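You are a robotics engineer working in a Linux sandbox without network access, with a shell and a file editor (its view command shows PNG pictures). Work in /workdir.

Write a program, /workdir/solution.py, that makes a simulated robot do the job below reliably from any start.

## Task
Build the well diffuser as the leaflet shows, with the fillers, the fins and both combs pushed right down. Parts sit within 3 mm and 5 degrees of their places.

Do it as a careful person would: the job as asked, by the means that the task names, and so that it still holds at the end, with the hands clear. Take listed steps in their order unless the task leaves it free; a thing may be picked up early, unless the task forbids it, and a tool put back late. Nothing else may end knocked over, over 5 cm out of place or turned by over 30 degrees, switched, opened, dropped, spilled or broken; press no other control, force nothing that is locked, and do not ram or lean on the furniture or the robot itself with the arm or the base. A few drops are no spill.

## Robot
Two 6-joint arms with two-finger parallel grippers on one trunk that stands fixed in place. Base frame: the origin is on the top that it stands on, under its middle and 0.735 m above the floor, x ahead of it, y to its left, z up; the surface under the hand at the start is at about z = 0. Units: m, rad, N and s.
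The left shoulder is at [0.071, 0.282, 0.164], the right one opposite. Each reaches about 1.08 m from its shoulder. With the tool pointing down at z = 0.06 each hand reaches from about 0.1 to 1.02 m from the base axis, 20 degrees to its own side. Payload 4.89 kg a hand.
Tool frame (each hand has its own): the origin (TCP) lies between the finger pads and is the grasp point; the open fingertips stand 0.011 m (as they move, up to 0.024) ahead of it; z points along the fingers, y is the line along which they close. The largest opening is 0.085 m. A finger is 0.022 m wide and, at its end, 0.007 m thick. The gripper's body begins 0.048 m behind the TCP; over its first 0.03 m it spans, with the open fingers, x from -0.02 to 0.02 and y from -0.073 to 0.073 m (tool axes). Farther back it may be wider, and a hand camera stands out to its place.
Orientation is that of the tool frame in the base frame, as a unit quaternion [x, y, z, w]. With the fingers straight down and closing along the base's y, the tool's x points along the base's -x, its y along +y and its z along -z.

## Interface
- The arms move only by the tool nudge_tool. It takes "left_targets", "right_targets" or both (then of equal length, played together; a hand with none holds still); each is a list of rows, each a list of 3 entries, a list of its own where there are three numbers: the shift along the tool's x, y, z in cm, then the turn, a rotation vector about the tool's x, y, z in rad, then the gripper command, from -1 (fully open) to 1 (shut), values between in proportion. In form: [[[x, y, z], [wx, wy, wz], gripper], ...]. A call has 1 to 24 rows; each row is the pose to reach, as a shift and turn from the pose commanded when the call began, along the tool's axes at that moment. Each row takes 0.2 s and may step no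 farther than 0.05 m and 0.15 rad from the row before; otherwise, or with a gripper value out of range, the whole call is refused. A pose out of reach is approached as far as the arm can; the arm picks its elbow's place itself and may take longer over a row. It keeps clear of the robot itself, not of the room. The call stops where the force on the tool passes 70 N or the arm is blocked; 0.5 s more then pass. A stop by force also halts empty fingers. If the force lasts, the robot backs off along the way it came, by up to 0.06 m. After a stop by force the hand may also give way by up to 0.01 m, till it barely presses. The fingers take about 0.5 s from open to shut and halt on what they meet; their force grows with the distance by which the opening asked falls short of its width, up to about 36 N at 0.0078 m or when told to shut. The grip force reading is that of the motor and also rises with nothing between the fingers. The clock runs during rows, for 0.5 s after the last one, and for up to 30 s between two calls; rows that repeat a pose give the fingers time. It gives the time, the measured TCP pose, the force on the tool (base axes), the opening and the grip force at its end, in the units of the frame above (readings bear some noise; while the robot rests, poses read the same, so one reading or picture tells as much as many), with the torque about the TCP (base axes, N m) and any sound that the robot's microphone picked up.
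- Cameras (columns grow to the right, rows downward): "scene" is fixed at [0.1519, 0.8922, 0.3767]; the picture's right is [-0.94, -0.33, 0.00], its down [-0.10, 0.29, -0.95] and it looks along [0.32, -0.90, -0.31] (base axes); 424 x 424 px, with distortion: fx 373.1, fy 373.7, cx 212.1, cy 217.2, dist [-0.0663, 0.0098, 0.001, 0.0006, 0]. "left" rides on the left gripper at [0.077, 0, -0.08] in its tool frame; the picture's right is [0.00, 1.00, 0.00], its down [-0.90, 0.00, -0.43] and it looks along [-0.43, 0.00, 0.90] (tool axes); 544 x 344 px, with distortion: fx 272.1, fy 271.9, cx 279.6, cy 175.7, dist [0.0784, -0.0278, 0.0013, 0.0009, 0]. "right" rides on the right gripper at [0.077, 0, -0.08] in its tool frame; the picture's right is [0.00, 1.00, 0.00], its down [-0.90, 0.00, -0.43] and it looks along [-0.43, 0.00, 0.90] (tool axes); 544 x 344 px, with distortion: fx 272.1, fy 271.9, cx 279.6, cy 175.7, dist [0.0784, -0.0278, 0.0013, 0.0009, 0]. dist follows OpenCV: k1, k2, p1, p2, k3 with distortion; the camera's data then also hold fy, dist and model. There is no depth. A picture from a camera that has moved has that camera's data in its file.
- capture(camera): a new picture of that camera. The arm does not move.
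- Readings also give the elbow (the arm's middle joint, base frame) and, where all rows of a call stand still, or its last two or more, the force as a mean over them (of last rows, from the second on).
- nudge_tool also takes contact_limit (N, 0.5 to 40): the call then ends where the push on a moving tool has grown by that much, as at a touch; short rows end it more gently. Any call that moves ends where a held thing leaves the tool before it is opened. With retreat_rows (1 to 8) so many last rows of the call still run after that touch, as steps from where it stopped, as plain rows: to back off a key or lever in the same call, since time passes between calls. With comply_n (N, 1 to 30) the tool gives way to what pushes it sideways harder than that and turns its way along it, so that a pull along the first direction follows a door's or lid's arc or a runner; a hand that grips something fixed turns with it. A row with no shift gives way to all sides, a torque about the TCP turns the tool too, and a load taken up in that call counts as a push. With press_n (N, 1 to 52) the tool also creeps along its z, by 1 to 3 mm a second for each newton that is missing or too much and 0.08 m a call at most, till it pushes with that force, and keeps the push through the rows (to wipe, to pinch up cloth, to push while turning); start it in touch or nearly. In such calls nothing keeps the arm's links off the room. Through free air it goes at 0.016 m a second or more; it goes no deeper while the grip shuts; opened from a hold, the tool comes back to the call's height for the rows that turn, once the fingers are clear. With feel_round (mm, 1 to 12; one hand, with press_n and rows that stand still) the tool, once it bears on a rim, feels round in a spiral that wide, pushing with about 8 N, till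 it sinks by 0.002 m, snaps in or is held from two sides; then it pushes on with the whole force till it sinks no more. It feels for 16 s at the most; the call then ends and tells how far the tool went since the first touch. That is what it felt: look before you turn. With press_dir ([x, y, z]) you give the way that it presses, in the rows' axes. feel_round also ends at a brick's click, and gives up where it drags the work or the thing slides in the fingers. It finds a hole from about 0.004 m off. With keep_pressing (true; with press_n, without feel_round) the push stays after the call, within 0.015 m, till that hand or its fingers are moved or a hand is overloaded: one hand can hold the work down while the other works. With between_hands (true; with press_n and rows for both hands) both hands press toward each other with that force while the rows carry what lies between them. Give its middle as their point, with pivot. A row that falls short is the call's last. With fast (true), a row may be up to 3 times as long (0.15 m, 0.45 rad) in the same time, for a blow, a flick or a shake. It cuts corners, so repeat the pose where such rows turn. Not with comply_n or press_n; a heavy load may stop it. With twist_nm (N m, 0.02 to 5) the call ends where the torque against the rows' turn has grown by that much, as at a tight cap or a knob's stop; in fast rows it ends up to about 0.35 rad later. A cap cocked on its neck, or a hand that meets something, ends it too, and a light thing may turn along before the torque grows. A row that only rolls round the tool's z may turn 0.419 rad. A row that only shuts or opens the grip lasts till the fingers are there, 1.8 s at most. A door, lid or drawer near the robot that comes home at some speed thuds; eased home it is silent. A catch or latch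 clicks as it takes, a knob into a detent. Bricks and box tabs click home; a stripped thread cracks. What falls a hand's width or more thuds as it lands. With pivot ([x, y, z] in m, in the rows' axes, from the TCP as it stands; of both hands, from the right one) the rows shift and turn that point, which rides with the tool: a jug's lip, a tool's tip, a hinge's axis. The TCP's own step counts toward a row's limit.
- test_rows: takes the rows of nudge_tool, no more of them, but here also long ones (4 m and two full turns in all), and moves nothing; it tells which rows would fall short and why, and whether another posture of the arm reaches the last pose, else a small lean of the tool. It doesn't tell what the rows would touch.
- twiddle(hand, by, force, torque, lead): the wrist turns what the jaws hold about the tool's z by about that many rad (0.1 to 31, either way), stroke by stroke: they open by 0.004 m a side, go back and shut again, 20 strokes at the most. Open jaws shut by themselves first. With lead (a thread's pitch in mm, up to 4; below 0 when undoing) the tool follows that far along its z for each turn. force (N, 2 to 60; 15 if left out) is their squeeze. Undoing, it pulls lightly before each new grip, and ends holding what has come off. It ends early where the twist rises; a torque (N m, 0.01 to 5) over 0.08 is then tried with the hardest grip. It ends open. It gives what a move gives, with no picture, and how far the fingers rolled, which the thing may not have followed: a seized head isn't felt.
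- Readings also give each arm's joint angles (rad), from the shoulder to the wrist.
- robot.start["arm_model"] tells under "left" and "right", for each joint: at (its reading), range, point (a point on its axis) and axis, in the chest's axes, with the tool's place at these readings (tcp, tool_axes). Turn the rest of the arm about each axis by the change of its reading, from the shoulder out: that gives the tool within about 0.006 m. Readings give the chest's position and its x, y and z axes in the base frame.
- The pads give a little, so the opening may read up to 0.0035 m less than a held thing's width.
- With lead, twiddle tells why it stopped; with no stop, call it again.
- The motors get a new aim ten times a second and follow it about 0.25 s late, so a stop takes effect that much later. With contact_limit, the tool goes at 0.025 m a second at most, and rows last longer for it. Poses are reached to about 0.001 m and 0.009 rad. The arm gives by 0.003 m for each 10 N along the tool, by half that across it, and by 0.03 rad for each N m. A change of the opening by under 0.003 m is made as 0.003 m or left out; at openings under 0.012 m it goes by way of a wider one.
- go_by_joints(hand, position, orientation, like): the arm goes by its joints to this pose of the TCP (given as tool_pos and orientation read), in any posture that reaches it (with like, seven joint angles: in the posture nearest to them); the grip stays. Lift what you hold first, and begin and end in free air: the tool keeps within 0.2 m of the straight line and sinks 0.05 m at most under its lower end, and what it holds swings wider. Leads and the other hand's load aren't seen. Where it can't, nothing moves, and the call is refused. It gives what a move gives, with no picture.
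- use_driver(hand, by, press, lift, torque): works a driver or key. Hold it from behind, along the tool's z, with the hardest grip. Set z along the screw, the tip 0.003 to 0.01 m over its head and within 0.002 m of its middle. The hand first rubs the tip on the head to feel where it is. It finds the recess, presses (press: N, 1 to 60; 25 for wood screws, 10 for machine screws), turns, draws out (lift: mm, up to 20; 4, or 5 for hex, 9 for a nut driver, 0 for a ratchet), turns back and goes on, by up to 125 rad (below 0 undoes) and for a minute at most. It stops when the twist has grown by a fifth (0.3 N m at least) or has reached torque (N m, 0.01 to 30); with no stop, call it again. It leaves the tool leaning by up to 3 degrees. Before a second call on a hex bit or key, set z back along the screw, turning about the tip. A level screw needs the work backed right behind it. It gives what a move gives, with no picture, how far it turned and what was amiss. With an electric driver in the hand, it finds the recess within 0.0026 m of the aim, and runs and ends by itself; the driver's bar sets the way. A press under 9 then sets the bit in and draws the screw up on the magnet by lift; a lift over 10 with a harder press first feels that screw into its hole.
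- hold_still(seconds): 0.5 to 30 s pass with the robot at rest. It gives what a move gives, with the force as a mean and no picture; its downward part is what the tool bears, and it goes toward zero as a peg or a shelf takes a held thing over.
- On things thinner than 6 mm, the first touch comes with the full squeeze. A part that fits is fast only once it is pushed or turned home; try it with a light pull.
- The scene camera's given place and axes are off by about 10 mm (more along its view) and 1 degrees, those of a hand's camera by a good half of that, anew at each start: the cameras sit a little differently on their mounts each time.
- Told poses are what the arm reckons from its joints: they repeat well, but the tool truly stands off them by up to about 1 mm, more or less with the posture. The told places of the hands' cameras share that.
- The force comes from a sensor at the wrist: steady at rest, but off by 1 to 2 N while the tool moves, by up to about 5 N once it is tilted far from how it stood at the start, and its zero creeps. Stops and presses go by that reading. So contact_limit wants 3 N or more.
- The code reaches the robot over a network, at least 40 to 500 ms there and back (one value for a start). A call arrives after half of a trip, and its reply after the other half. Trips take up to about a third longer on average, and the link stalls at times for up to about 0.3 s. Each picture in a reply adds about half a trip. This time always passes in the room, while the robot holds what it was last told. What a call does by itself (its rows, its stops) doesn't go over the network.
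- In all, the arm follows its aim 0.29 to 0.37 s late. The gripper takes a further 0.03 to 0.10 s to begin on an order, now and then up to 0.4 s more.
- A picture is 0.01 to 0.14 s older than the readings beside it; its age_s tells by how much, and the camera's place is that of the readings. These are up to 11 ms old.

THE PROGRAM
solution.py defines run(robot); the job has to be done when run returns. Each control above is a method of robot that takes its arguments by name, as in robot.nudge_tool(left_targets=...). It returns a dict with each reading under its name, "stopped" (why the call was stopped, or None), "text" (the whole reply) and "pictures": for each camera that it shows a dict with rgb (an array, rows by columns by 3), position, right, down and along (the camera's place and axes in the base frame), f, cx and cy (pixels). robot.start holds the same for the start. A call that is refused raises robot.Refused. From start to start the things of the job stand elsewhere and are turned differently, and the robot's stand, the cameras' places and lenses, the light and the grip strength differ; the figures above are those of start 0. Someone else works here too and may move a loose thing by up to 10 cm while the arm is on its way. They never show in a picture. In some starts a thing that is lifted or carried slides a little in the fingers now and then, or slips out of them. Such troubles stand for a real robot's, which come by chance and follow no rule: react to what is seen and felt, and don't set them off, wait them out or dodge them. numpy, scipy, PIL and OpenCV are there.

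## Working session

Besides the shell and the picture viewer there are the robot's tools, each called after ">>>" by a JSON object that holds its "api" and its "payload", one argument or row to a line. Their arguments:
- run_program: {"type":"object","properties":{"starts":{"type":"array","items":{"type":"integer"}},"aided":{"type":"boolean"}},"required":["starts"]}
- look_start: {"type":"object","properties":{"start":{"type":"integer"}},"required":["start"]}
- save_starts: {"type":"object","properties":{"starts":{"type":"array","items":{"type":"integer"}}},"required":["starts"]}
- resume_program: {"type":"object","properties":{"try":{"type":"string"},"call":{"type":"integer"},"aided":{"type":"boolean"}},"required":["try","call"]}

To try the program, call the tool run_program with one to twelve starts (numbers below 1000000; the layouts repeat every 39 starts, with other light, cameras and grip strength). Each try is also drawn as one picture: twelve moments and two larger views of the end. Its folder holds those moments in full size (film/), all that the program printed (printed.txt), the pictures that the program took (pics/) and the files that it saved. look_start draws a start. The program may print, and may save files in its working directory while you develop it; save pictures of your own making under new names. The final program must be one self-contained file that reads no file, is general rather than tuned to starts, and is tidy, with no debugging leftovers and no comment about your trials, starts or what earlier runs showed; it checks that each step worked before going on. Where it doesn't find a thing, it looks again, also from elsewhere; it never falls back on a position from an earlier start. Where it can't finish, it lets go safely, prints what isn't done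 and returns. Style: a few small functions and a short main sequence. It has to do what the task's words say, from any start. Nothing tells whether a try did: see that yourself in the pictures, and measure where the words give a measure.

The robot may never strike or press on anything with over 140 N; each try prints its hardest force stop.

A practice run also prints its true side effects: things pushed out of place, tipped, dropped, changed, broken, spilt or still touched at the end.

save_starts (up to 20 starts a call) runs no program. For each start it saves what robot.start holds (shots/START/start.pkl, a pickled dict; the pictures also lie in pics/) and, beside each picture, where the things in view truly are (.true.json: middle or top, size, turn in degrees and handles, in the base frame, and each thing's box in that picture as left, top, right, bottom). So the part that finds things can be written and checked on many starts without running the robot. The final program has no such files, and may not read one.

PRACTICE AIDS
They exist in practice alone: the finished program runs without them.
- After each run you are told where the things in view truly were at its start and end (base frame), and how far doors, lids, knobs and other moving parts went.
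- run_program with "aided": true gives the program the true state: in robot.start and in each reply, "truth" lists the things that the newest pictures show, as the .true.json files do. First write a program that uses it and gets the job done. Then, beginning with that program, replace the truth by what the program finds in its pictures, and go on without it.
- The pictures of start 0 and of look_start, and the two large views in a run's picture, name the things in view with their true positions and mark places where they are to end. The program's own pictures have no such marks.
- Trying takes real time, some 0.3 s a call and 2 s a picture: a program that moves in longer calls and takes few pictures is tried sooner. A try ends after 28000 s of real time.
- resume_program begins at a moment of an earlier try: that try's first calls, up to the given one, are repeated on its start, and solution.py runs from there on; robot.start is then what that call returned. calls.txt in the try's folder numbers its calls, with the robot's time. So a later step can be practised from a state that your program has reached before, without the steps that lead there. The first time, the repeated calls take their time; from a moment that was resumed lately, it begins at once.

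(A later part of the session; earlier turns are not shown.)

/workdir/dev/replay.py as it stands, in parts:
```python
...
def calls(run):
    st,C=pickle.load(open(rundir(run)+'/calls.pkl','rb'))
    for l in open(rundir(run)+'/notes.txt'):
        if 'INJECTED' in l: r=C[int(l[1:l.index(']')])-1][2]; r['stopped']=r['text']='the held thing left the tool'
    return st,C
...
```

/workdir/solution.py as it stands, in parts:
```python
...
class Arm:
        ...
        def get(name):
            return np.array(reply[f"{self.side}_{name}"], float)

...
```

>>> {"api": "run_program", "payload": {
  "starts": [345,346,347,348,349,350,351,352,353,354,355,356],
  "aided": false
}}

```text
start 345: the program ran to its end; ended at 884 s after 652 calls; force stops 0; side effects: none; picture: runs/094_start345/film.png
truly, at the start (base frame, m): grooved backboard middle [0.351, 0.073, 0.016], turned 176.0 degrees; low well filler middle [0.238, -0.133, 0.012], turned -104.0 degrees; low well filler middle [0.197, -0.209, 0.012], turned -95.0 degrees; middling well filler middle [0.263, -0.274, 0.018], turned -95.0 degrees; middling well filler middle [0.408, -0.075, 0.018], turned -105.0 degrees; high well filler middle [0.488, -0.189, 0.024], turned 119.0 degrees; plywood fin middle [0.362, 0.401, 0.045], turned -20.0 degrees; plywood fin middle [0.353, 0.374, 0.045], turned -20.0 degrees; plywood fin middle [0.344, 0.348, 0.045], turned -20.0 degrees; plywood fin middle [0.334, 0.321, 0.045], turned -20.0 degrees; plywood fin middle [0.325, 0.295, 0.045], turned -20.0 degrees; plywood fin middle [0.316, 0.269, 0.045], turned -20.0 degrees; plywood fin middle [0.306, 0.242, 0.045], turned -20.0 degrees; plywood fin middle [0.297, 0.216, 0.045], turned -20.0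 degrees; walnut comb middle [0.398, -0.379, 0.04], turned 19.0 degrees; walnut comb middle [0.409, -0.413, 0.04], turned 19.0 degrees
truly, at the end (base frame, m): grooved backboard middle [0.352, 0.072, 0.016], turned 176.0 degrees; low well filler middle [0.453, 0.064, 0.03], turned 176.0 degrees; low well filler middle [0.25, 0.08, 0.03], turned -4.0 degrees; middling well filler middle [0.317, 0.075, 0.036], turned -4.0 degrees; middling well filler middle [0.386, 0.07, 0.036], turned -4.0 degrees; high well filler middle [0.352, 0.072, 0.042], turned 176.0 degrees; plywood fin middle [0.233, 0.081, 0.045], turned -94.0 degrees; plywood fin middle [0.267, 0.078, 0.045], turned -94.0 degrees; plywood fin middle [0.3, 0.076, 0.045], turned -94.0 degrees; plywood fin middle [0.334, 0.074, 0.045], turned -94.0 degrees; plywood fin middle [0.368, 0.071, 0.045], turned -94.0 degrees; plywood fin middle [0.402, 0.069, 0.045], turned -94.0 degrees; plywood fin middle [0.436, 0.066, 0.045], turned -94.0 degrees; plywood fin middle [0.47, 0.064, 0.045], turned -94.0 degrees; walnut comb middle [0.355, 0.126, 0.05], turned -4.0 degrees; walnut comb middle [0.347, 0.018, 0.05], turned -4.0 degrees

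start 346: the program ran to its end; ended at 947 s after 680 calls; force stops 0; side effects: none; picture: runs/094_start346/film.png
truly, at the start (base frame, m): grooved backboard middle [0.309, 0.103, 0.016], turned 0.0 degrees; low well filler middle [0.225, -0.036, 0.012], turned 124.0 degrees; low well filler middle [0.216, -0.116, 0.012], turned -102.0 degrees; middling well filler middle [0.312, -0.224, 0.018], turned -92.0 degrees; middling well filler middle [0.377, -0.117, 0.018], turned -75.0 degrees; high well filler middle [0.44, -0.219, 0.024], turned -107.0 degrees; plywood fin middle [0.371, 0.46, 0.045], turned -25.0 degrees; plywood fin middle [0.359, 0.434, 0.045], turned -25.0 degrees; plywood fin middle [0.347, 0.409, 0.045], turned -25.0 degrees; plywood fin middle [0.335, 0.384, 0.045], turned -25.0 degrees; plywood fin middle [0.323, 0.358, 0.045], turned -25.0 degrees; plywood fin middle [0.311, 0.333, 0.045], turned -25.0 degrees; plywood fin middle [0.3, 0.308, 0.045], turned -25.0 degrees; plywood fin middle [0.288, 0.282, 0.045], turned -25.0 degrees; walnut comb middle [0.294, -0.306, 0.04], turned -15.0 degrees; walnut comb middle [0.285, -0.34, 0.04], turned -15.0 degrees
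truly, at the end (base frame, m): grooved backboard middle [0.309, 0.105, 0.016], turned 0.0 degrees; low well filler middle [0.207, 0.105, 0.03], turned -1.0 degrees; low well filler middle [0.411, 0.105, 0.03], turned -1.0 degrees; middling well filler middle [0.343, 0.105, 0.036], turned -1.0 degrees; middling well filler middle [0.275, 0.105, 0.036], turned 0.0 degrees; high well filler middle [0.309, 0.105, 0.042], turned -1.0 degrees; plywood fin middle [0.428, 0.104, 0.045], turned -90.0 degrees; plywood fin middle [0.394, 0.105, 0.045], turned -90.0 degrees; plywood fin middle [0.36, 0.105, 0.045], turned -90.0 degrees; plywood fin middle [0.326, 0.105, 0.045], turned -90.0 degrees; plywood fin middle [0.292, 0.105, 0.045], turned -90.0 degrees; plywood fin middle [0.258, 0.105, 0.045], turned -90.0 degrees; plywood fin middle [0.224, 0.105, 0.045], turned -90.0 degrees; plywood fin middle [0.19, 0.106, 0.045], turned -90.0 degrees; walnut comb middle [0.309, 0.051, 0.05], turned 0.0 degrees; walnut comb middle [0.309, 0.159, 0.05], turned 0.0 degrees

start 347: the program ran to its end; ended at 948 s after 745 calls; force stops 0; side effects: none; picture: runs/094_start347/film.png
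truly, at the start (base frame, m): grooved backboard middle [0.206, 0.041, 0.016], turned -94.0 degrees; low well filler middle [0.201, -0.145, 0.012], turned -89.0 degrees; middling well filler middle [0.19, -0.276, 0.018], turned -92.0 degrees; middling well filler middle [0.421, -0.152, 0.018], turned -114.0 degrees; high well filler middle [0.315, -0.286, 0.024], turned -80.0 degrees; plywood fin middle [0.299, 0.431, 0.045], turned -29.0 degrees; plywood fin middle [0.286, 0.406, 0.045], turned -29.0 degrees; plywood fin middle [0.272, 0.382, 0.045], turned -29.0 degrees; plywood fin middle [0.258, 0.357, 0.045], turned -29.0 degrees; plywood fin middle [0.244, 0.333, 0.045], turned -29.0 degrees; plywood fin middle [0.231, 0.308, 0.045], turned -29.0 degrees; plywood fin middle [0.217, 0.284, 0.045], turned -29.0 degrees; plywood fin middle [0.203, 0.26, 0.045], turned -29.0 degrees; walnut comb middle [0.367, -0.342, 0.04], turned 1.0 degrees; walnut comb middle [0.367, -0.378, 0.04], turned 1.0 degrees; leaflet middle [0.51, 0.136, 0.133], turned -96.0 degrees
truly, at the end (base frame, m): grooved backboard middle [0.204, 0.041, 0.016], turned -94.0 degrees; low well filler middle [0.198, -0.061, 0.03], turned -94.0 degrees; low well filler middle [0.211, 0.143, 0.03], turned -94.0 degrees; middling well filler middle [0.206, 0.075, 0.036], turned -94.0 degrees; middling well filler middle [0.202, 0.007, 0.036], turned -94.0 degrees; high well filler middle [0.204, 0.041, 0.042], turned -94.0 degrees; plywood fin middle [0.212, 0.16, 0.045], turned -3.0 degrees; plywood fin middle [0.21, 0.126, 0.045], turned -4.0 degrees; plywood fin middle [0.207, 0.092, 0.045], turned 176.0 degrees; plywood fin middle [0.205, 0.058, 0.045], turned 177.0 degrees; plywood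 fin middle [0.203, 0.025, 0.045], turned 177.0 degrees; plywood fin middle [0.201, -0.009, 0.045], turned 177.0 degrees; plywood fin middle [0.199, -0.044, 0.045], turned 176.0 degrees; plywood fin middle [0.197, -0.077, 0.045], turned 176.0 degrees; walnut comb middle [0.258, 0.038, 0.05], turned 86.0 degrees; walnut comb middle [0.15, 0.044, 0.05], turned 86.0 degrees

start 348: the program ran to its end; ended at 1052 s after 765 calls; force stops 0; side effects: none; picture: runs/094_start348/film.png
truly, at the start (base frame, m): grooved backboard middle [0.343, 0.027, 0.016], turned -75.0 degrees; low well filler middle [0.167, -0.047, 0.012], turned 82.0 degrees; low well filler middle [0.158, -0.207, 0.012], turned -71.0 degrees; middling well filler middle [0.193, -0.275, 0.018], turned -94.0 degrees; middling well filler middle [0.403, -0.165, 0.018], turned -90.0 degrees; high well filler middle [0.4, -0.222, 0.024], turned -86.0 degrees; plywood fin middle [0.346, 0.461, 0.045], turned -12.0 degrees; plywood fin middle [0.339, 0.434, 0.045], turned -12.0 degrees; plywood fin middle [0.333, 0.407, 0.045], turned -12.0 degrees; plywood fin middle [0.327, 0.379, 0.045], turned -12.0 degrees; plywood fin middle [0.321, 0.352, 0.045], turned -12.0 degrees; plywood fin middle [0.315, 0.325, 0.045], turned -12.0 degrees; plywood fin middle [0.309, 0.297, 0.045], turned -12.0 degrees; plywood fin middle [0.303, 0.27, 0.045], turned -12.0 degrees; walnut comb middle [0.341, -0.386, 0.04], turned -33.0 degrees; walnut comb middle [0.321, -0.416, 0.04], turned -33.0 degrees
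truly, at the end (base frame, m): grooved backboard middle [0.341, 0.027, 0.016], turned -75.0 degrees; low well filler middle [0.367, -0.072, 0.03], turned 104.0 degrees; low well filler middle [0.316, 0.125, 0.03], turned -76.0 degrees; middling well filler middle [0.332, 0.06, 0.036], turned -76.0 degrees; middling well filler middle [0.35, -0.006, 0.036], turned 105.0 degrees; high well filler middle [0.341, 0.027, 0.042], turned -75.0 degrees; plywood fin middle [0.311, 0.142, 0.045], turned 15.0 degrees; plywood fin middle [0.32, 0.109, 0.045], turned 15.0 degrees; plywood fin middle [0.329, 0.076, 0.045], turned 15.0 degrees; plywood fin middle [0.337, 0.043, 0.045], turned 15.0 degrees; plywood fin middle [0.346, 0.01, 0.045], turned 15.0 degrees; plywood fin middle [0.354, -0.022, 0.045], turned 15.0 degrees; plywood fin middle [0.363, -0.055, 0.045], turned 15.0 degrees; plywood fin middle [0.371, -0.088, 0.045], turned 15.0 degrees; walnut comb middle [0.393, 0.04, 0.05], turned 105.0 degrees; walnut comb middle [0.289, 0.013, 0.05], turned 105.0 degrees

start 349: the program ran to its end; ended at 948 s after 667 calls; force stops 0; side effects: none; picture: runs/094_start349/film.png
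truly, at the start (base frame, m): grooved backboard middle [0.221, 0.021, 0.016], turned 170.0 degrees; low well filler middle [0.237, -0.126, 0.012], turned -77.0 degrees; low well filler middle [0.249, -0.21, 0.012], turned -71.0 degrees; middling well filler middle [0.066, -0.244, 0.018], turned -63.0 degrees; middling well filler middle [0.475, -0.22, 0.018], turned -81.0 degrees; high well filler middle [0.315, -0.297, 0.024], turned -96.0 degrees; plywood fin middle [0.289, 0.425, 0.045], turned 3.0 degrees; plywood fin middle [0.291, 0.397, 0.045], turned 3.0 degrees; plywood fin middle [0.293, 0.369, 0.045], turned 3.0 degrees; plywood fin middle [0.294, 0.341, 0.045], turned 3.0 degrees; plywood fin middle [0.296, 0.313, 0.045], turned 3.0 degrees; plywood fin middle [0.297, 0.286, 0.045], turned 3.0 degrees; plywood fin middle [0.299, 0.258, 0.045], turned 3.0 degrees; plywood fin middle [0.301, 0.23, 0.045], turned 3.0 degrees; walnut comb middle [0.34, -0.362, 0.04], turned 1.0 degrees; walnut comb middle [0.341, -0.398, 0.04], turned 1.0 degrees
truly, at the end (base frame, m): grooved backboard middle [0.221, 0.021, 0.016], turned 170.0 degrees; low well filler middle [0.322, 0.003, 0.03], turned -10.0 degrees; low well filler middle [0.121, 0.039, 0.03], turned -10.0 degrees; middling well filler middle [0.255, 0.016, 0.036], turned -10.0 degrees; middling well filler middle [0.188, 0.028, 0.036], turned -10.0 degrees; high well filler middle [0.222, 0.022, 0.042], turned -10.0 degrees; plywood fin middle [0.104, 0.043, 0.045], turned -100.0 degrees; plywood fin middle [0.137, 0.037, 0.045], turned -100.0 degrees; plywood fin middle [0.171, 0.031, 0.045], turned -100.0 degrees; plywood fin middle [0.204, 0.025, 0.045], turned -100.0 degrees; plywood fin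 middle [0.238, 0.019, 0.045], turned -100.0 degrees; plywood fin middle [0.271, 0.013, 0.045], turned -100.0 degrees; plywood fin middle [0.305, 0.007, 0.045], turned -100.0 degrees; plywood fin middle [0.338, 0.001, 0.045], turned -100.0 degrees; walnut comb middle [0.23, 0.075, 0.05], turned 170.0 degrees; walnut comb middle [0.212, -0.031, 0.05], turned -10.0 degrees

start 350: the program ran to its end; ended at 1260 s after 1097 calls; force stops 0; side effects: none; picture: runs/094_start350/film.png
truly, at the start (base frame, m): grooved backboard middle [0.279, 0.101, 0.016], turned -93.0 degrees; low well filler middle [0.289, -0.084, 0.012], turned -90.0 degrees; low well filler middle [0.169, -0.095, 0.012], turned -102.0 degrees; middling well filler middle [0.283, -0.22, 0.018], turned -95.0 degrees; middling well filler middle [0.432, -0.097, 0.018], turned -80.0 degrees; high well filler middle [0.43, -0.179, 0.024], turned -84.0 degrees; plywood fin middle [0.453, 0.509, 0.045], turned -34.0 degrees; plywood fin middle [0.437, 0.486, 0.045], turned -34.0 degrees; plywood fin middle [0.421, 0.463, 0.045], turned -34.0 degrees; plywood fin middle [0.406, 0.439, 0.045], turned -34.0 degrees; plywood fin middle [0.39, 0.416, 0.045], turned -34.0 degrees; plywood fin middle [0.375, 0.393, 0.045], turned -34.0 degrees; plywood fin middle [0.359, 0.37, 0.045], turned -34.0 degrees; plywood fin middle [0.344, 0.346, 0.045], turned -34.0 degrees; walnut comb middle [0.305, -0.287, 0.04], turned -10.0 degrees; walnut comb middle [0.299, -0.322, 0.04], turned -10.0 degrees
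truly, at the end (base frame, m): grooved backboard middle [0.276, 0.102, 0.016], turned -93.0 degrees; low well filler middle [0.271, 0.0, 0.03], turned -93.0 degrees; low well filler middle [0.281, 0.203, 0.03], turned -93.0 degrees; middling well filler middle [0.277, 0.136, 0.036], turned -93.0 degrees; middling well filler middle [0.274, 0.068, 0.036], turned -93.0 degrees; high well filler middle [0.276, 0.102, 0.042], turned -93.0 degrees; plywood fin middle [0.281, 0.221, 0.045], turned -3.0 degrees; plywood fin middle [0.28, 0.187, 0.045], turned -3.0 degrees; plywood fin middle [0.278, 0.153, 0.045], turned -3.0 degrees; plywood fin middle [0.276, 0.119, 0.045], turned -3.0 degrees; plywood fin middle [0.275, 0.085, 0.045], turned 177.0 degrees; plywood fin middle [0.273, 0.051, 0.045], turned -3.0 degrees; plywood fin middle [0.271, 0.017, 0.045], turned -3.0 degrees; plywood fin middle [0.27, -0.017, 0.045], turned -3.0 degrees; walnut comb middle [0.33, 0.099, 0.05], turned 87.0 degrees; walnut comb middle [0.221, 0.104, 0.05], turned 87.0 degrees

start 351: the program ran to its end; ended at 926 s after 663 calls; force stops 0; side effects: none; picture: runs/094_start351/film.png
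truly, at the start (base frame, m): grooved backboard middle [0.314, -0.067, 0.016], turned -178.0 degrees; low well filler middle [0.164, -0.188, 0.012], turned -96.0 degrees; low well filler middle [0.228, -0.257, 0.012], turned -88.0 degrees; middling well filler middle [0.218, -0.32, 0.018], turned -100.0 degrees; middling well filler middle [0.405, -0.218, 0.018], turned -109.0 degrees; high well filler middle [0.393, -0.31, 0.024], turned -109.0 degrees; plywood fin middle [0.34, 0.425, 0.045], turned 13.0 degrees; plywood fin middle [0.347, 0.397, 0.045], turned 13.0 degrees; plywood fin middle [0.353, 0.37, 0.045], turned 13.0 degrees; plywood fin middle [0.359, 0.343, 0.045], turned 13.0 degrees; plywood fin middle [0.366, 0.316, 0.045], turned 13.0 degrees; plywood fin middle [0.372, 0.288, 0.045], turned 13.0 degrees; plywood fin middle [0.379, 0.261, 0.045], turned 13.0 degrees; plywood fin middle [0.385, 0.234, 0.045], turned 13.0 degrees; walnut comb middle [0.378, -0.399, 0.04], turned 10.0 degrees; walnut comb middle [0.384, -0.435, 0.04], turned 10.0 degrees
truly, at the end (base frame, m): grooved backboard middle [0.314, -0.059, 0.016], turned -178.0 degrees; low well filler middle [0.212, -0.064, 0.03], turned 2.0 degrees; low well filler middle [0.415, -0.056, 0.03], turned 2.0 degrees; middling well filler middle [0.347, -0.058, 0.036], turned 2.0 degrees; middling well filler middle [0.279, -0.061, 0.036], turned 2.0 degrees; high well filler middle [0.313, -0.06, 0.042], turned 2.0 degrees; plywood fin middle [0.433, -0.054, 0.045], turned -88.0 degrees; plywood fin middle [0.399, -0.056, 0.045], turned -88.0 degrees; plywood fin middle [0.365, -0.057, 0.045], turned -88.0 degrees; plywood fin middle [0.331, -0.058, 0.045], turned -88.0 degrees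; plywood fin middle [0.297, -0.06, 0.045], turned -88.0 degrees; plywood fin middle [0.263, -0.061, 0.045], turned -88.0 degrees; plywood fin middle [0.229, -0.062, 0.045], turned -88.0 degrees; plywood fin middle [0.195, -0.064, 0.045], turned -88.0 degrees; walnut comb middle [0.316, -0.113, 0.05], turned 2.0 degrees; walnut comb middle [0.312, -0.005, 0.05], turned 2.0 degrees

start 352: the program ran to its end; ended at 1072 s after 707 calls; force stops 0; side effects: none; picture: runs/094_start352/film.png
truly, at the start (base frame, m): grooved backboard middle [0.351, 0.08, 0.016], turned -79.0 degrees; low well filler middle [0.158, 0.006, 0.012], turned -37.0 degrees; low well filler middle [0.104, -0.106, 0.012], turned -120.0 degrees; middling well filler middle [0.188, -0.214, 0.018], turned -91.0 degrees; middling well filler middle [0.409, -0.137, 0.018], turned 81.0 degrees; high well filler middle [0.462, -0.214, 0.024], turned -74.0 degrees; plywood fin middle [0.331, 0.491, 0.045], turned -25.0 degrees; plywood fin middle [0.319, 0.466, 0.045], turned -25.0 degrees; plywood fin middle [0.307, 0.44, 0.045], turned -25.0 degrees; plywood fin middle [0.296, 0.415, 0.045], turned -25.0 degrees; plywood fin middle [0.284, 0.39, 0.045], turned -25.0 degrees; plywood fin middle [0.272, 0.364, 0.045], turned -25.0 degrees; plywood fin middle [0.26, 0.339, 0.045], turned -25.0 degrees; plywood fin middle [0.248, 0.313, 0.045], turned -25.0 degrees; walnut comb middle [0.387, -0.31, 0.04], turned -10.0 degrees; walnut comb middle [0.381, -0.346, 0.04], turned -10.0 degrees
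truly, at the end (base frame, m): grooved backboard middle [0.348, 0.08, 0.016], turned -79.0 degrees; low well filler middle [0.367, -0.02, 0.03], turned 101.0 degrees; low well filler middle [0.329, 0.18, 0.03], turned -79.0 degrees; middling well filler middle [0.341, 0.113, 0.036], turned -79.0 degrees; middling well filler middle [0.354, 0.047, 0.036], turned 101.0 degrees; high well filler middle [0.348, 0.08, 0.042], turned -79.0 degrees; plywood fin middle [0.326, 0.197, 0.045], turned 11.0 degrees; plywood fin middle [0.332, 0.164, 0.045], turned 11.0 degrees; plywood fin middle [0.338, 0.13, 0.045], turned 11.0 degrees; plywood fin middle [0.345, 0.097, 0.045], turned 11.0 degrees; plywood fin middle [0.351, 0.063, 0.045], turned 11.0 degrees; plywood fin middle [0.357, 0.03, 0.045], turned 11.0 degrees; plywood fin middle [0.364, -0.003, 0.045], turned 11.0 degrees; plywood fin middle [0.37, -0.037, 0.045], turned -169.0 degrees; walnut comb middle [0.401, 0.09, 0.05], turned 101.0 degrees; walnut comb middle [0.295, 0.07, 0.05], turned 101.0 degrees

start 353: the program ran to its end; ended at 1244 s after 866 calls; force stops 0; side effects: none; picture: runs/094_start353/film.png
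truly, at the start (base frame, m): grooved backboard middle [0.25, 0.112, 0.016], turned -179.0 degrees; low well filler middle [0.132, -0.062, 0.012], turned 156.0 degrees; low well filler middle [0.105, -0.174, 0.012], turned -119.0 degrees; middling well filler middle [0.082, -0.272, 0.018], turned -69.0 degrees; middling well filler middle [0.253, -0.093, 0.018], turned 10.0 degrees; high well filler middle [0.357, -0.216, 0.024], turned -92.0 degrees; plywood fin middle [0.261, 0.452, 0.045], turned -24.0 degrees; plywood fin middle [0.25, 0.426, 0.045], turned -24.0 degrees; plywood fin middle [0.239, 0.401, 0.045], turned -24.0 degrees; plywood fin middle [0.227, 0.375, 0.045], turned -24.0 degrees; plywood fin middle [0.216, 0.35, 0.045], turned -24.0 degrees; plywood fin middle [0.205, 0.324, 0.045], turned -24.0 degrees; plywood fin middle [0.194, 0.298, 0.045], turned -24.0 degrees; plywood fin middle [0.182, 0.273, 0.045], turned -24.0 degrees; walnut comb middle [0.342, -0.321, 0.04], turned -3.0 degrees; walnut comb middle [0.341, -0.357, 0.04], turned -3.0 degrees
truly, at the end (base frame, m): grooved backboard middle [0.25, 0.113, 0.016], turned -180.0 degrees; low well filler middle [0.148, 0.112, 0.03], turned -180.0 degrees; low well filler middle [0.352, 0.114, 0.03], turned 0.0 degrees; middling well filler middle [0.284, 0.113, 0.036], turned -180.0 degrees; middling well filler middle [0.216, 0.113, 0.036], turned 0.0 degrees; high well filler middle [0.25, 0.113, 0.042], turned 0.0 degrees; plywood fin middle [0.369, 0.114, 0.045], turned 90.0 degrees; plywood fin middle [0.335, 0.114, 0.045], turned 90.0 degrees; plywood fin middle [0.301, 0.114, 0.045], turned 90.0 degrees; plywood fin middle [0.267, 0.114, 0.045], turned 90.0 degrees; plywood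 fin middle [0.233, 0.113, 0.045], turned 90.0 degrees; plywood fin middle [0.199, 0.113, 0.045], turned 90.0 degrees; plywood fin middle [0.165, 0.113, 0.045], turned 90.0 degrees; plywood fin middle [0.131, 0.112, 0.045], turned 90.0 degrees; walnut comb middle [0.25, 0.059, 0.05], turned 0.0 degrees; walnut comb middle [0.249, 0.167, 0.05], turned -179.0 degrees

start 354: the program ran to its end; ended at 933 s after 734 calls; force stops 0; side effects: none; picture: runs/094_start354/film.png
truly, at the start (base frame, m): grooved backboard middle [0.188, 0.1, 0.016], turned -94.0 degrees; low well filler middle [0.202, -0.091, 0.012], turned -90.0 degrees; low well filler middle [0.175, -0.158, 0.012], turned -89.0 degrees; middling well filler middle [0.176, -0.212, 0.018], turned -95.0 degrees; high well filler middle [0.395, -0.215, 0.024], turned 76.0 degrees; plywood fin middle [0.252, 0.533, 0.045], turned 11.0 degrees; plywood fin middle [0.257, 0.505, 0.045], turned 11.0 degrees; plywood fin middle [0.263, 0.478, 0.045], turned 11.0 degrees; plywood fin middle [0.268, 0.45, 0.045], turned 11.0 degrees; plywood fin middle [0.273, 0.423, 0.045], turned 11.0 degrees; plywood fin middle [0.279, 0.395, 0.045], turned 11.0 degrees; plywood fin middle [0.284, 0.368, 0.045], turned 11.0 degrees; plywood fin middle [0.29, 0.34, 0.045], turned 11.0 degrees; walnut comb middle [0.353, -0.328, 0.04], turned -30.0 degrees; walnut comb middle [0.335, -0.359, 0.04], turned -30.0 degrees; leaflet middle [0.575, 0.141, 0.133], turned -97.0 degrees
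truly, at the end (base frame, m): grooved backboard middle [0.188, 0.1, 0.016], turned -94.0 degrees; low well filler middle [0.18, -0.002, 0.03], turned -94.0 degrees; low well filler middle [0.195, 0.201, 0.03], turned -94.0 degrees; middling well filler middle [0.19, 0.133, 0.036], turned -94.0 degrees; middling well filler middle [0.185, 0.065, 0.036], turned 86.0 degrees; high well filler middle [0.188, 0.099, 0.042], turned 86.0 degrees; plywood fin middle [0.196, 0.219, 0.045], turned 176.0 degrees; plywood fin middle [0.193, 0.185, 0.045], turned 176.0 degrees; plywood fin middle [0.191, 0.151, 0.045], turned 176.0 degrees; plywood fin middle [0.189, 0.117, 0.045], turned 176.0 degrees; plywood fin middle [0.187, 0.083, 0.045], turned 176.0 degrees; plywood fin middle [0.184, 0.049, 0.045], turned -4.0 degrees; plywood fin middle [0.182, 0.015, 0.045], turned 176.0 degrees; plywood fin middle [0.18, -0.019, 0.045], turned -4.0 degrees; walnut comb middle [0.242, 0.096, 0.05], turned 86.0 degrees; walnut comb middle [0.134, 0.104, 0.05], turned 86.0 degrees

start 355: the program ran to its end; ended at 1333 s after 880 calls; force stops 0; side effects: none; picture: runs/094_start355/film.png
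truly, at the start (base frame, m): grooved backboard middle [0.214, 0.017, 0.016], turned -168.0 degrees; middling well filler middle [0.012, -0.281, 0.018], turned 101.0 degrees; middling well filler middle [0.347, -0.199, 0.018], turned 72.0 degrees; high well filler middle [0.316, -0.318, 0.024], turned -97.0 degrees; plywood fin middle [0.332, 0.414, 0.045], turned -4.0 degrees; plywood fin middle [0.33, 0.386, 0.045], turned -4.0 degrees; plywood fin middle [0.328, 0.358, 0.045], turned -4.0 degrees; plywood fin middle [0.326, 0.33, 0.045], turned -4.0 degrees; plywood fin middle [0.324, 0.303, 0.045], turned -4.0 degrees; plywood fin middle [0.322, 0.275, 0.045], turned -4.0 degrees; plywood fin middle [0.32, 0.247, 0.045], turned -4.0 degrees; plywood fin middle [0.318, 0.219, 0.045], turned -4.0 degrees; walnut comb middle [0.364, -0.398, 0.04], turned -13.0 degrees; walnut comb middle [0.356, -0.434, 0.04], turned -13.0 degrees; leaflet middle [0.55, -0.078, 0.133], turned -98.0 degrees; four-inch tile block middle [0.436, 0.617, 0.051], turned -91.0 degrees
truly, at the end (base frame, m): grooved backboard middle [0.214, 0.018, 0.016], turned -168.0 degrees; low well filler middle [0.114, -0.003, 0.03], turned 12.0 degrees; low well filler middle [0.314, 0.038, 0.03], turned -168.0 degrees; middling well filler middle [0.248, 0.024, 0.036], turned -168.0 degrees; middling well filler middle [0.181, 0.01, 0.036], turned -168.0 degrees; high well filler middle [0.214, 0.017, 0.042], turned 12.0 degrees; plywood fin middle [0.331, 0.042, 0.045], turned -78.0 degrees; plywood fin middle [0.297, 0.035, 0.045], turned -78.0 degrees; plywood fin middle [0.264, 0.028, 0.045], turned -78.0 degrees; plywood fin middle [0.231, 0.021, 0.045], turned -78.0 degrees; plywood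 fin middle [0.198, 0.014, 0.045], turned -78.0 degrees; plywood fin middle [0.164, 0.007, 0.045], turned -78.0 degrees; plywood fin middle [0.131, 0.0, 0.045], turned -78.0 degrees; plywood fin middle [0.098, -0.006, 0.045], turned -78.0 degrees; walnut comb middle [0.226, -0.035, 0.05], turned 12.0 degrees; walnut comb middle [0.204, 0.071, 0.05], turned 12.0 degrees

start 356: the program ran to its end; ended at 972 s after 720 calls; force stops 0; side effects: none; picture: runs/094_start356/film.png
truly, at the start (base frame, m): grooved backboard middle [0.249, 0.091, 0.016], turned 27.0 degrees; low well filler middle [0.296, -0.091, 0.012], turned -90.0 degrees; low well filler middle [0.292, -0.161, 0.012], turned -101.0 degrees; middling well filler middle [0.154, -0.185, 0.018], turned -64.0 degrees; middling well filler middle [0.382, -0.18, 0.018], turned -180.0 degrees; high well filler middle [0.482, -0.199, 0.024], turned 178.0 degrees; plywood fin middle [0.482, 0.462, 0.045], turned -8.0 degrees; plywood fin middle [0.478, 0.434, 0.045], turned -8.0 degrees; plywood fin middle [0.474, 0.406, 0.045], turned -8.0 degrees; plywood fin middle [0.47, 0.379, 0.045], turned -8.0 degrees; plywood fin middle [0.466, 0.351, 0.045], turned -8.0 degrees; plywood fin middle [0.462, 0.323, 0.045], turned -8.0 degrees; plywood fin middle [0.458, 0.295, 0.045], turned -8.0 degrees; plywood fin middle [0.454, 0.268, 0.045], turned -8.0 degrees; walnut comb middle [0.318, -0.335, 0.04], turned -12.0 degrees; walnut comb middle [0.311, -0.37, 0.04], turned -12.0 degrees
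truly, at the end (base frame, m): grooved backboard middle [0.25, 0.093, 0.016], turned 28.0 degrees; low well filler middle [0.159, 0.046, 0.03], turned 27.0 degrees; low well filler middle [0.34, 0.14, 0.03], turned 27.0 degrees; middling well filler middle [0.219, 0.078, 0.036], turned 27.0 degrees; middling well filler middle [0.28, 0.109, 0.036], turned -153.0 degrees; high well filler middle [0.249, 0.093, 0.042], turned -153.0 degrees; plywood fin middle [0.355, 0.148, 0.045], turned -62.0 degrees; plywood fin middle [0.325, 0.133, 0.045], turned -62.0 degrees; plywood fin middle [0.295, 0.117, 0.045], turned -62.0 degrees; plywood fin middle [0.264, 0.101, 0.045], turned -62.0 degrees; plywood fin middle [0.234, 0.086, 0.045], turned -62.0 degrees; plywood fin middle [0.204, 0.07, 0.045], turned -62.0 degrees; plywood fin middle [0.174, 0.054, 0.045], turned -63.0 degrees; plywood fin middle [0.144, 0.038, 0.045], turned -63.0 degrees; walnut comb middle [0.274, 0.045, 0.05], turned 28.0 degrees; walnut comb middle [0.225, 0.141, 0.05], turned -152.0 degrees
```

```bash
head -30 /tmp/t30.txt | cut -c1-200; cd /workdir; for d in runs/094_*; do echo $d $(cat $d/printed.txt); done
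```

```text
586 shoulder True
590 shoulder True
593 shoulder True
602 load_free True first [182.72 538.69 148.76 516.61  95.94] min [163.54 513.83 148.76 490.75  95.94] [33 31  0 31  1] 36
602 load_free False first [315.6   47.73 676.36  -1.97 638.63] min [158.05  36.75 148.76  -1.97  95.94] [18  2 23  0 23] 28
602 load_free False first [315.6   47.73 676.36  -1.97 638.63] min [154.94  32.15 148.76  -1.97  95.94] [44  2 47  0 48] 52
602 load_free False first [315.6   47.73 676.36  -1.97 638.63] min [158.05  47.73 148.76  -1.97  95.94] [18  0 23  0 23] 28
602 load_free True first [182.72 538.69 148.76 493.91  95.94] min [163.54 513.83 148.76 467.62  95.94] [33 33  1 31  1] 36
602 load_free False first [315.6   47.73 676.36  -1.97 638.63] min [182.72  26.75  98.72  -1.97  17.78] [27  1 21  0 20] 28
602 load_free False first [315.6   47.73 676.36  -1.97 638.63] min [182.72  32.15 128.67  -1.97  62.77] [59  2 51  0 49] 60
602 load_free False first [315.6   47.73 676.36  -1.97 638.63] min [182.72  47.73  98.72  -1.97  17.78] [27  0 21  0 20] 28
602 load_free False first [315.6   47.73 676.36  -1.97 638.63] min [156.23  26.1  302.39  -1.97 217.21] [23  1 21  0 19] 28
602 load_free False first [315.6   47.73 676.36  -1.97 638.63] min [156.23  32.15 307.28  -1.97 221.56] [57  2 49  0 48] 60
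602 load_free False first [315.6   47.73 676.36  -1.97 638.63] min [156.23  47.73 302.39  -1.97 217.21] [23  0 21  0 19] 28
602 load_free False first [315.6   47.73 676.36  -1.97 638.63] min [156.23  25.58 301.86  -1.97 221.3 ] [25  1 22  0 21] 28
602 load_free False first [315.6   47.73 676.36  -1.97 638.63] min [156.23  32.15 304.73  -1.97 221.23] [57  2 53  0 50] 60
602 load_free False first [315.6   47.73 676.36  -1.97 638.63] min [156.23  47.73 301.86  -1.97 221.3 ] [25  0 22  0 21] 28
602 load_free False first [315.6   47.73 676.36  -1.97 638.63] min [169.86  47.73 400.1   -1.97 303.94] [14  0 19  0 16] 20
602 load_free False first [315.6   47.73 676.36  -1.97 638.63] min [170.05  32.15 400.1   -1.97 303.94] [58  2 56  0 59] 60
602 load_free False first [315.6   47.73 676.36  -1.97 638.63] min [169.86  47.73 400.1   -1.97 303.94] [14  0 19  0 16] 20
602 load_free False first [315.6   47.73 676.36  -1.97 638.63] min [170.05  25.67 295.7   -1.97 213.92] [26  1 26  0 22] 28
602 load_free False first [315.6   47.73 676.36  -1.97 638.63] min [170.05  32.15 295.7   -1.97 215.46] [54  2 52  0 50] 56
602 load_free False first [315.6   47.73 676.36  -1.97 638.63] min [170.05  47.73 295.7   -1.97 213.92] [26  0 26  0 22] 28
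602 load_free False first [315.6   47.73 676.36  -1.97 638.63] min [204.74  47.73 395.84  -1.97 322.78] [12  0 15  0 15] 20
602 load_free False first [315.6   47.73 676.36  -1.97 638.63] min [215.95  32.15 395.84  -1.97 322.78] [58  2 56  0 56] 60
602 load_free False first [315.6   47.73 676.36  -1.97 638.63] min [204.74  47.73 395.84  -1.97 322.78] [12  0 15  0 15] 20
602 load_free False first [315.6   47.73 676.36  -1.97 638.63] min [215.95  28.69 333.89  -1.97 239.14] [23  1 22  0 22] 28
602 load_free False first [315.6   47.73 676.36  -1.97 638.63] min [215.95  32.15 333.76  -1.97 239.05] [55  2 53  0 51] 60
602 load_free False first [315.6   47.73 676.36  -1.97 638.63] min [215.95  47.73 333.89  -1.97 239.14] [23  0 22  0 22] 28
602 load_free False first [315.6   47.73 676.36  -1.97 638.63] min [228.68  28.2  327.8   -1.97 236.59] [25  1 25  0 25] 28
runs/094_start345
runs/094_start346
runs/094_start347
runs/094_start348
runs/094_start349
runs/094_start350
runs/094_start351
runs/094_start352
runs/094_start353
runs/094_start354
runs/094_start355
runs/094_start356
```

```bash
cd /workdir; cmp solution.py dev/final_v4.py && cmp solution.py runs/094_start350/solution.py && echo "solution.py is the tested one"; python3 - <<'EOF'
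import glob,re
for d in sorted(glob.glob('runs/094_*')):
    rows=[l.split() for l in open(d+'/calls.txt')]
    s=''.join({'test_rows':'t','nudge_tool':'n','capture':'c'}.get(r[3],'x') for r in rows)
    eps=[(m.start(),float(rows[m.start()][1]),m.group().count('c')) for m in re.finditer(r'(t+n+c){4,}',s)]
    print(d[-3:],[(int(t),n) for i,t,n in eps if t>130])
EOF
head -12 solution.py; grep -n "#" solution.py | grep -viE "^[0-9]+:\s*# -+" | cut -c1-170
```

```text
solution.py is the tested one
345 []
346 [(722, 5)]
347 []
348 [(153, 8)]
349 []
350 [(276, 8), (449, 8), (531, 8), (614, 8), (997, 8)]
351 []
352 []
353 [(396, 4)]
354 [(336, 5)]
355 []
356 [(156, 8)]
"""Build the well diffuser: five fillers, eight fins and two combs on the grooved board.

The hand cameras find the board and the parts by their colours and edges. Each part is looked at again before
it is gripped, gauged in the hand, fed into its place by touch, pushed home and checked. A part that has been
moved or has fallen is looked for and taken anew. The main sequence is run(), at the end.
"""
from contextlib import suppress
from itertools import islice, product
from operator import itemgetter

import cv2
import numpy as np
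400:KINDS = {  # size (long side first, then the gripped one), wood, height of the middle as laid out
407:ROWS = {"fin": (8, 0.028, (0.08, 0.23, 0.026)), "comb": (2, 0.036, (0.16, 0.064, 0.026))}  # count, spacing, stand
562:    if part.kind == "comb":  # the fins hide its slots, but also fix it lengthwise
705:             if isinstance(box, Part) and {box.kind, kind} != {"fin", "comb"}]  # those two interlock
706:    slotted = [Box(box.size - 0.006, box.place) for box in known if not isinstance(box, Part)]  # they take upright plates only
714:    best_of = {round(2.4 * abs(place[2, 1])): (score, place)  # upright, leaning and lying
726:EDGEWISE = 0.06  # a grip wider than this takes a plate by its edges
727:GIVE = 0.00042  # how far the aim runs ahead of the hand for each newton of a push
746:        self.parked = 0  # how far round it was asked to park
747:        self.holding = None  # the opening on the part in the hand
749:        self.aim = self.tool  # the pose last commanded, from which rows count
854:        self.fingers(width - 0.011 if width > EDGEWISE else 0)  # shutting from wide open sweeps the tips far forward
955:ROUND_TRIP = [(0, 0.35, 0.42, 0), (0.6, 0.3, 0.3, -0.08), (1.4, 0.3, 0.24, 0), (0, -0.1, 0.24, 0.06),  # yaw, pitch, distance, aside
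958:SURE = 0.8  # the score from which the pose of a fallen part is trusted
967:        self.fitted = []  # in the board's frame
969:        self.stray = None  # a part that has fallen
1067:        if not arm.move(*way):  # something unseen is in the way
1191:            if part:  # things seldom fall far
1265:TOP, FOOT = np.eye(4), UPSIDE_DOWN  # the sides from which a hand may come, as turns of the part's z axis
1359:    edgewise = width > EDGEWISE  # then the fingers feel for what the plate lies on
1611:    overhang = held.size[0] / 2 - abs(gripped_at)  # the shorter it is, the less a raised far end lifts the hand
1617:            for slack in (0.01, 0.002, 0.01) if held.kind == "fin" else (0.01,):  # closing loosely stands a fin upright
1625:        if (slid or along == steps[-1]) and in_notches(bench, arm, held, side):  # it is then measured and taken afresh
1668:        if not (choices or misses or bench.stray):  # first make sure that it is there
```

View /workdir/runs/094_start350/film.png

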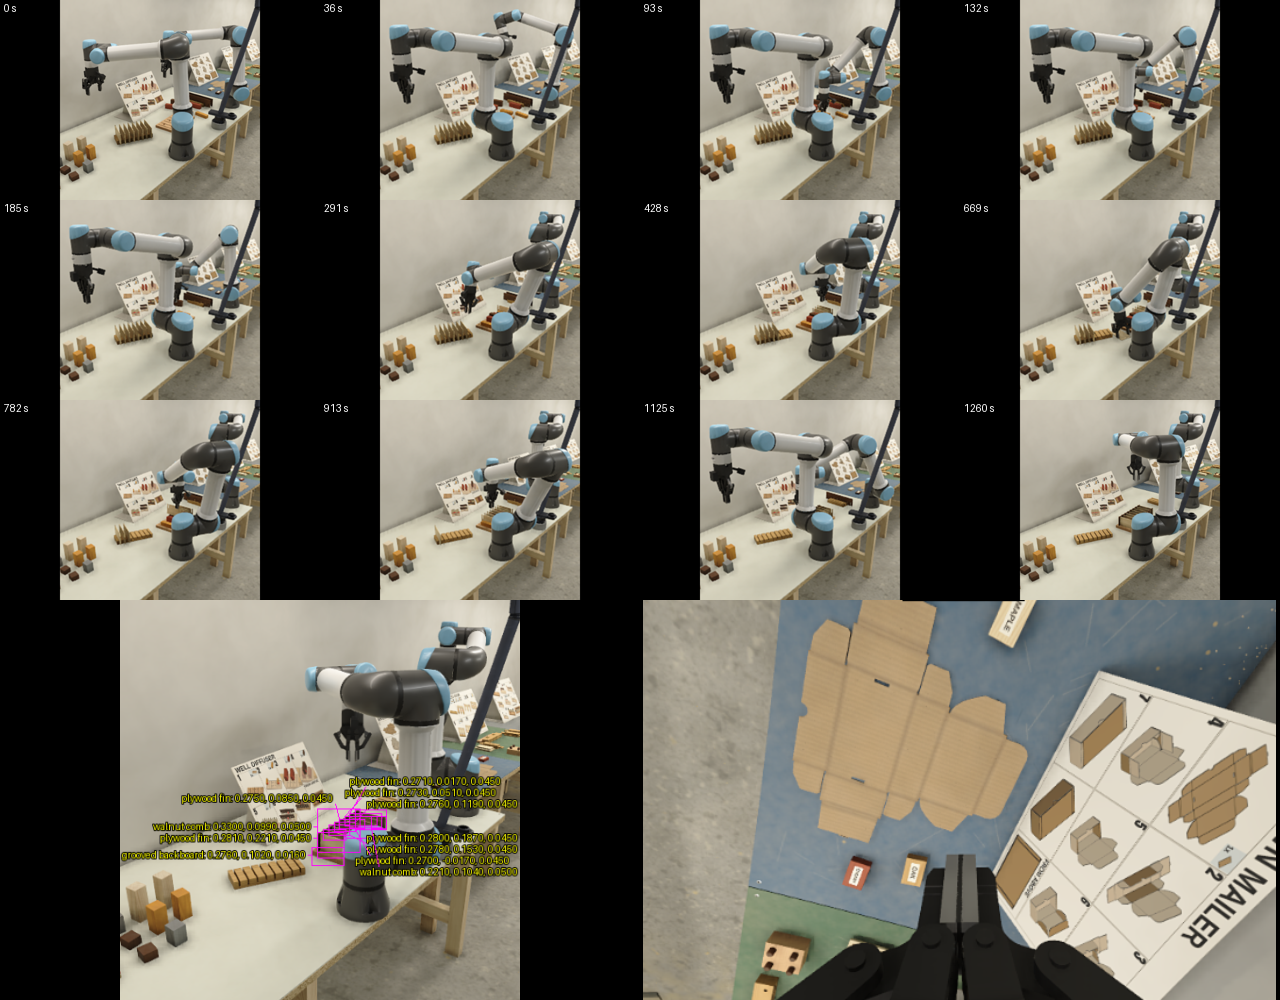

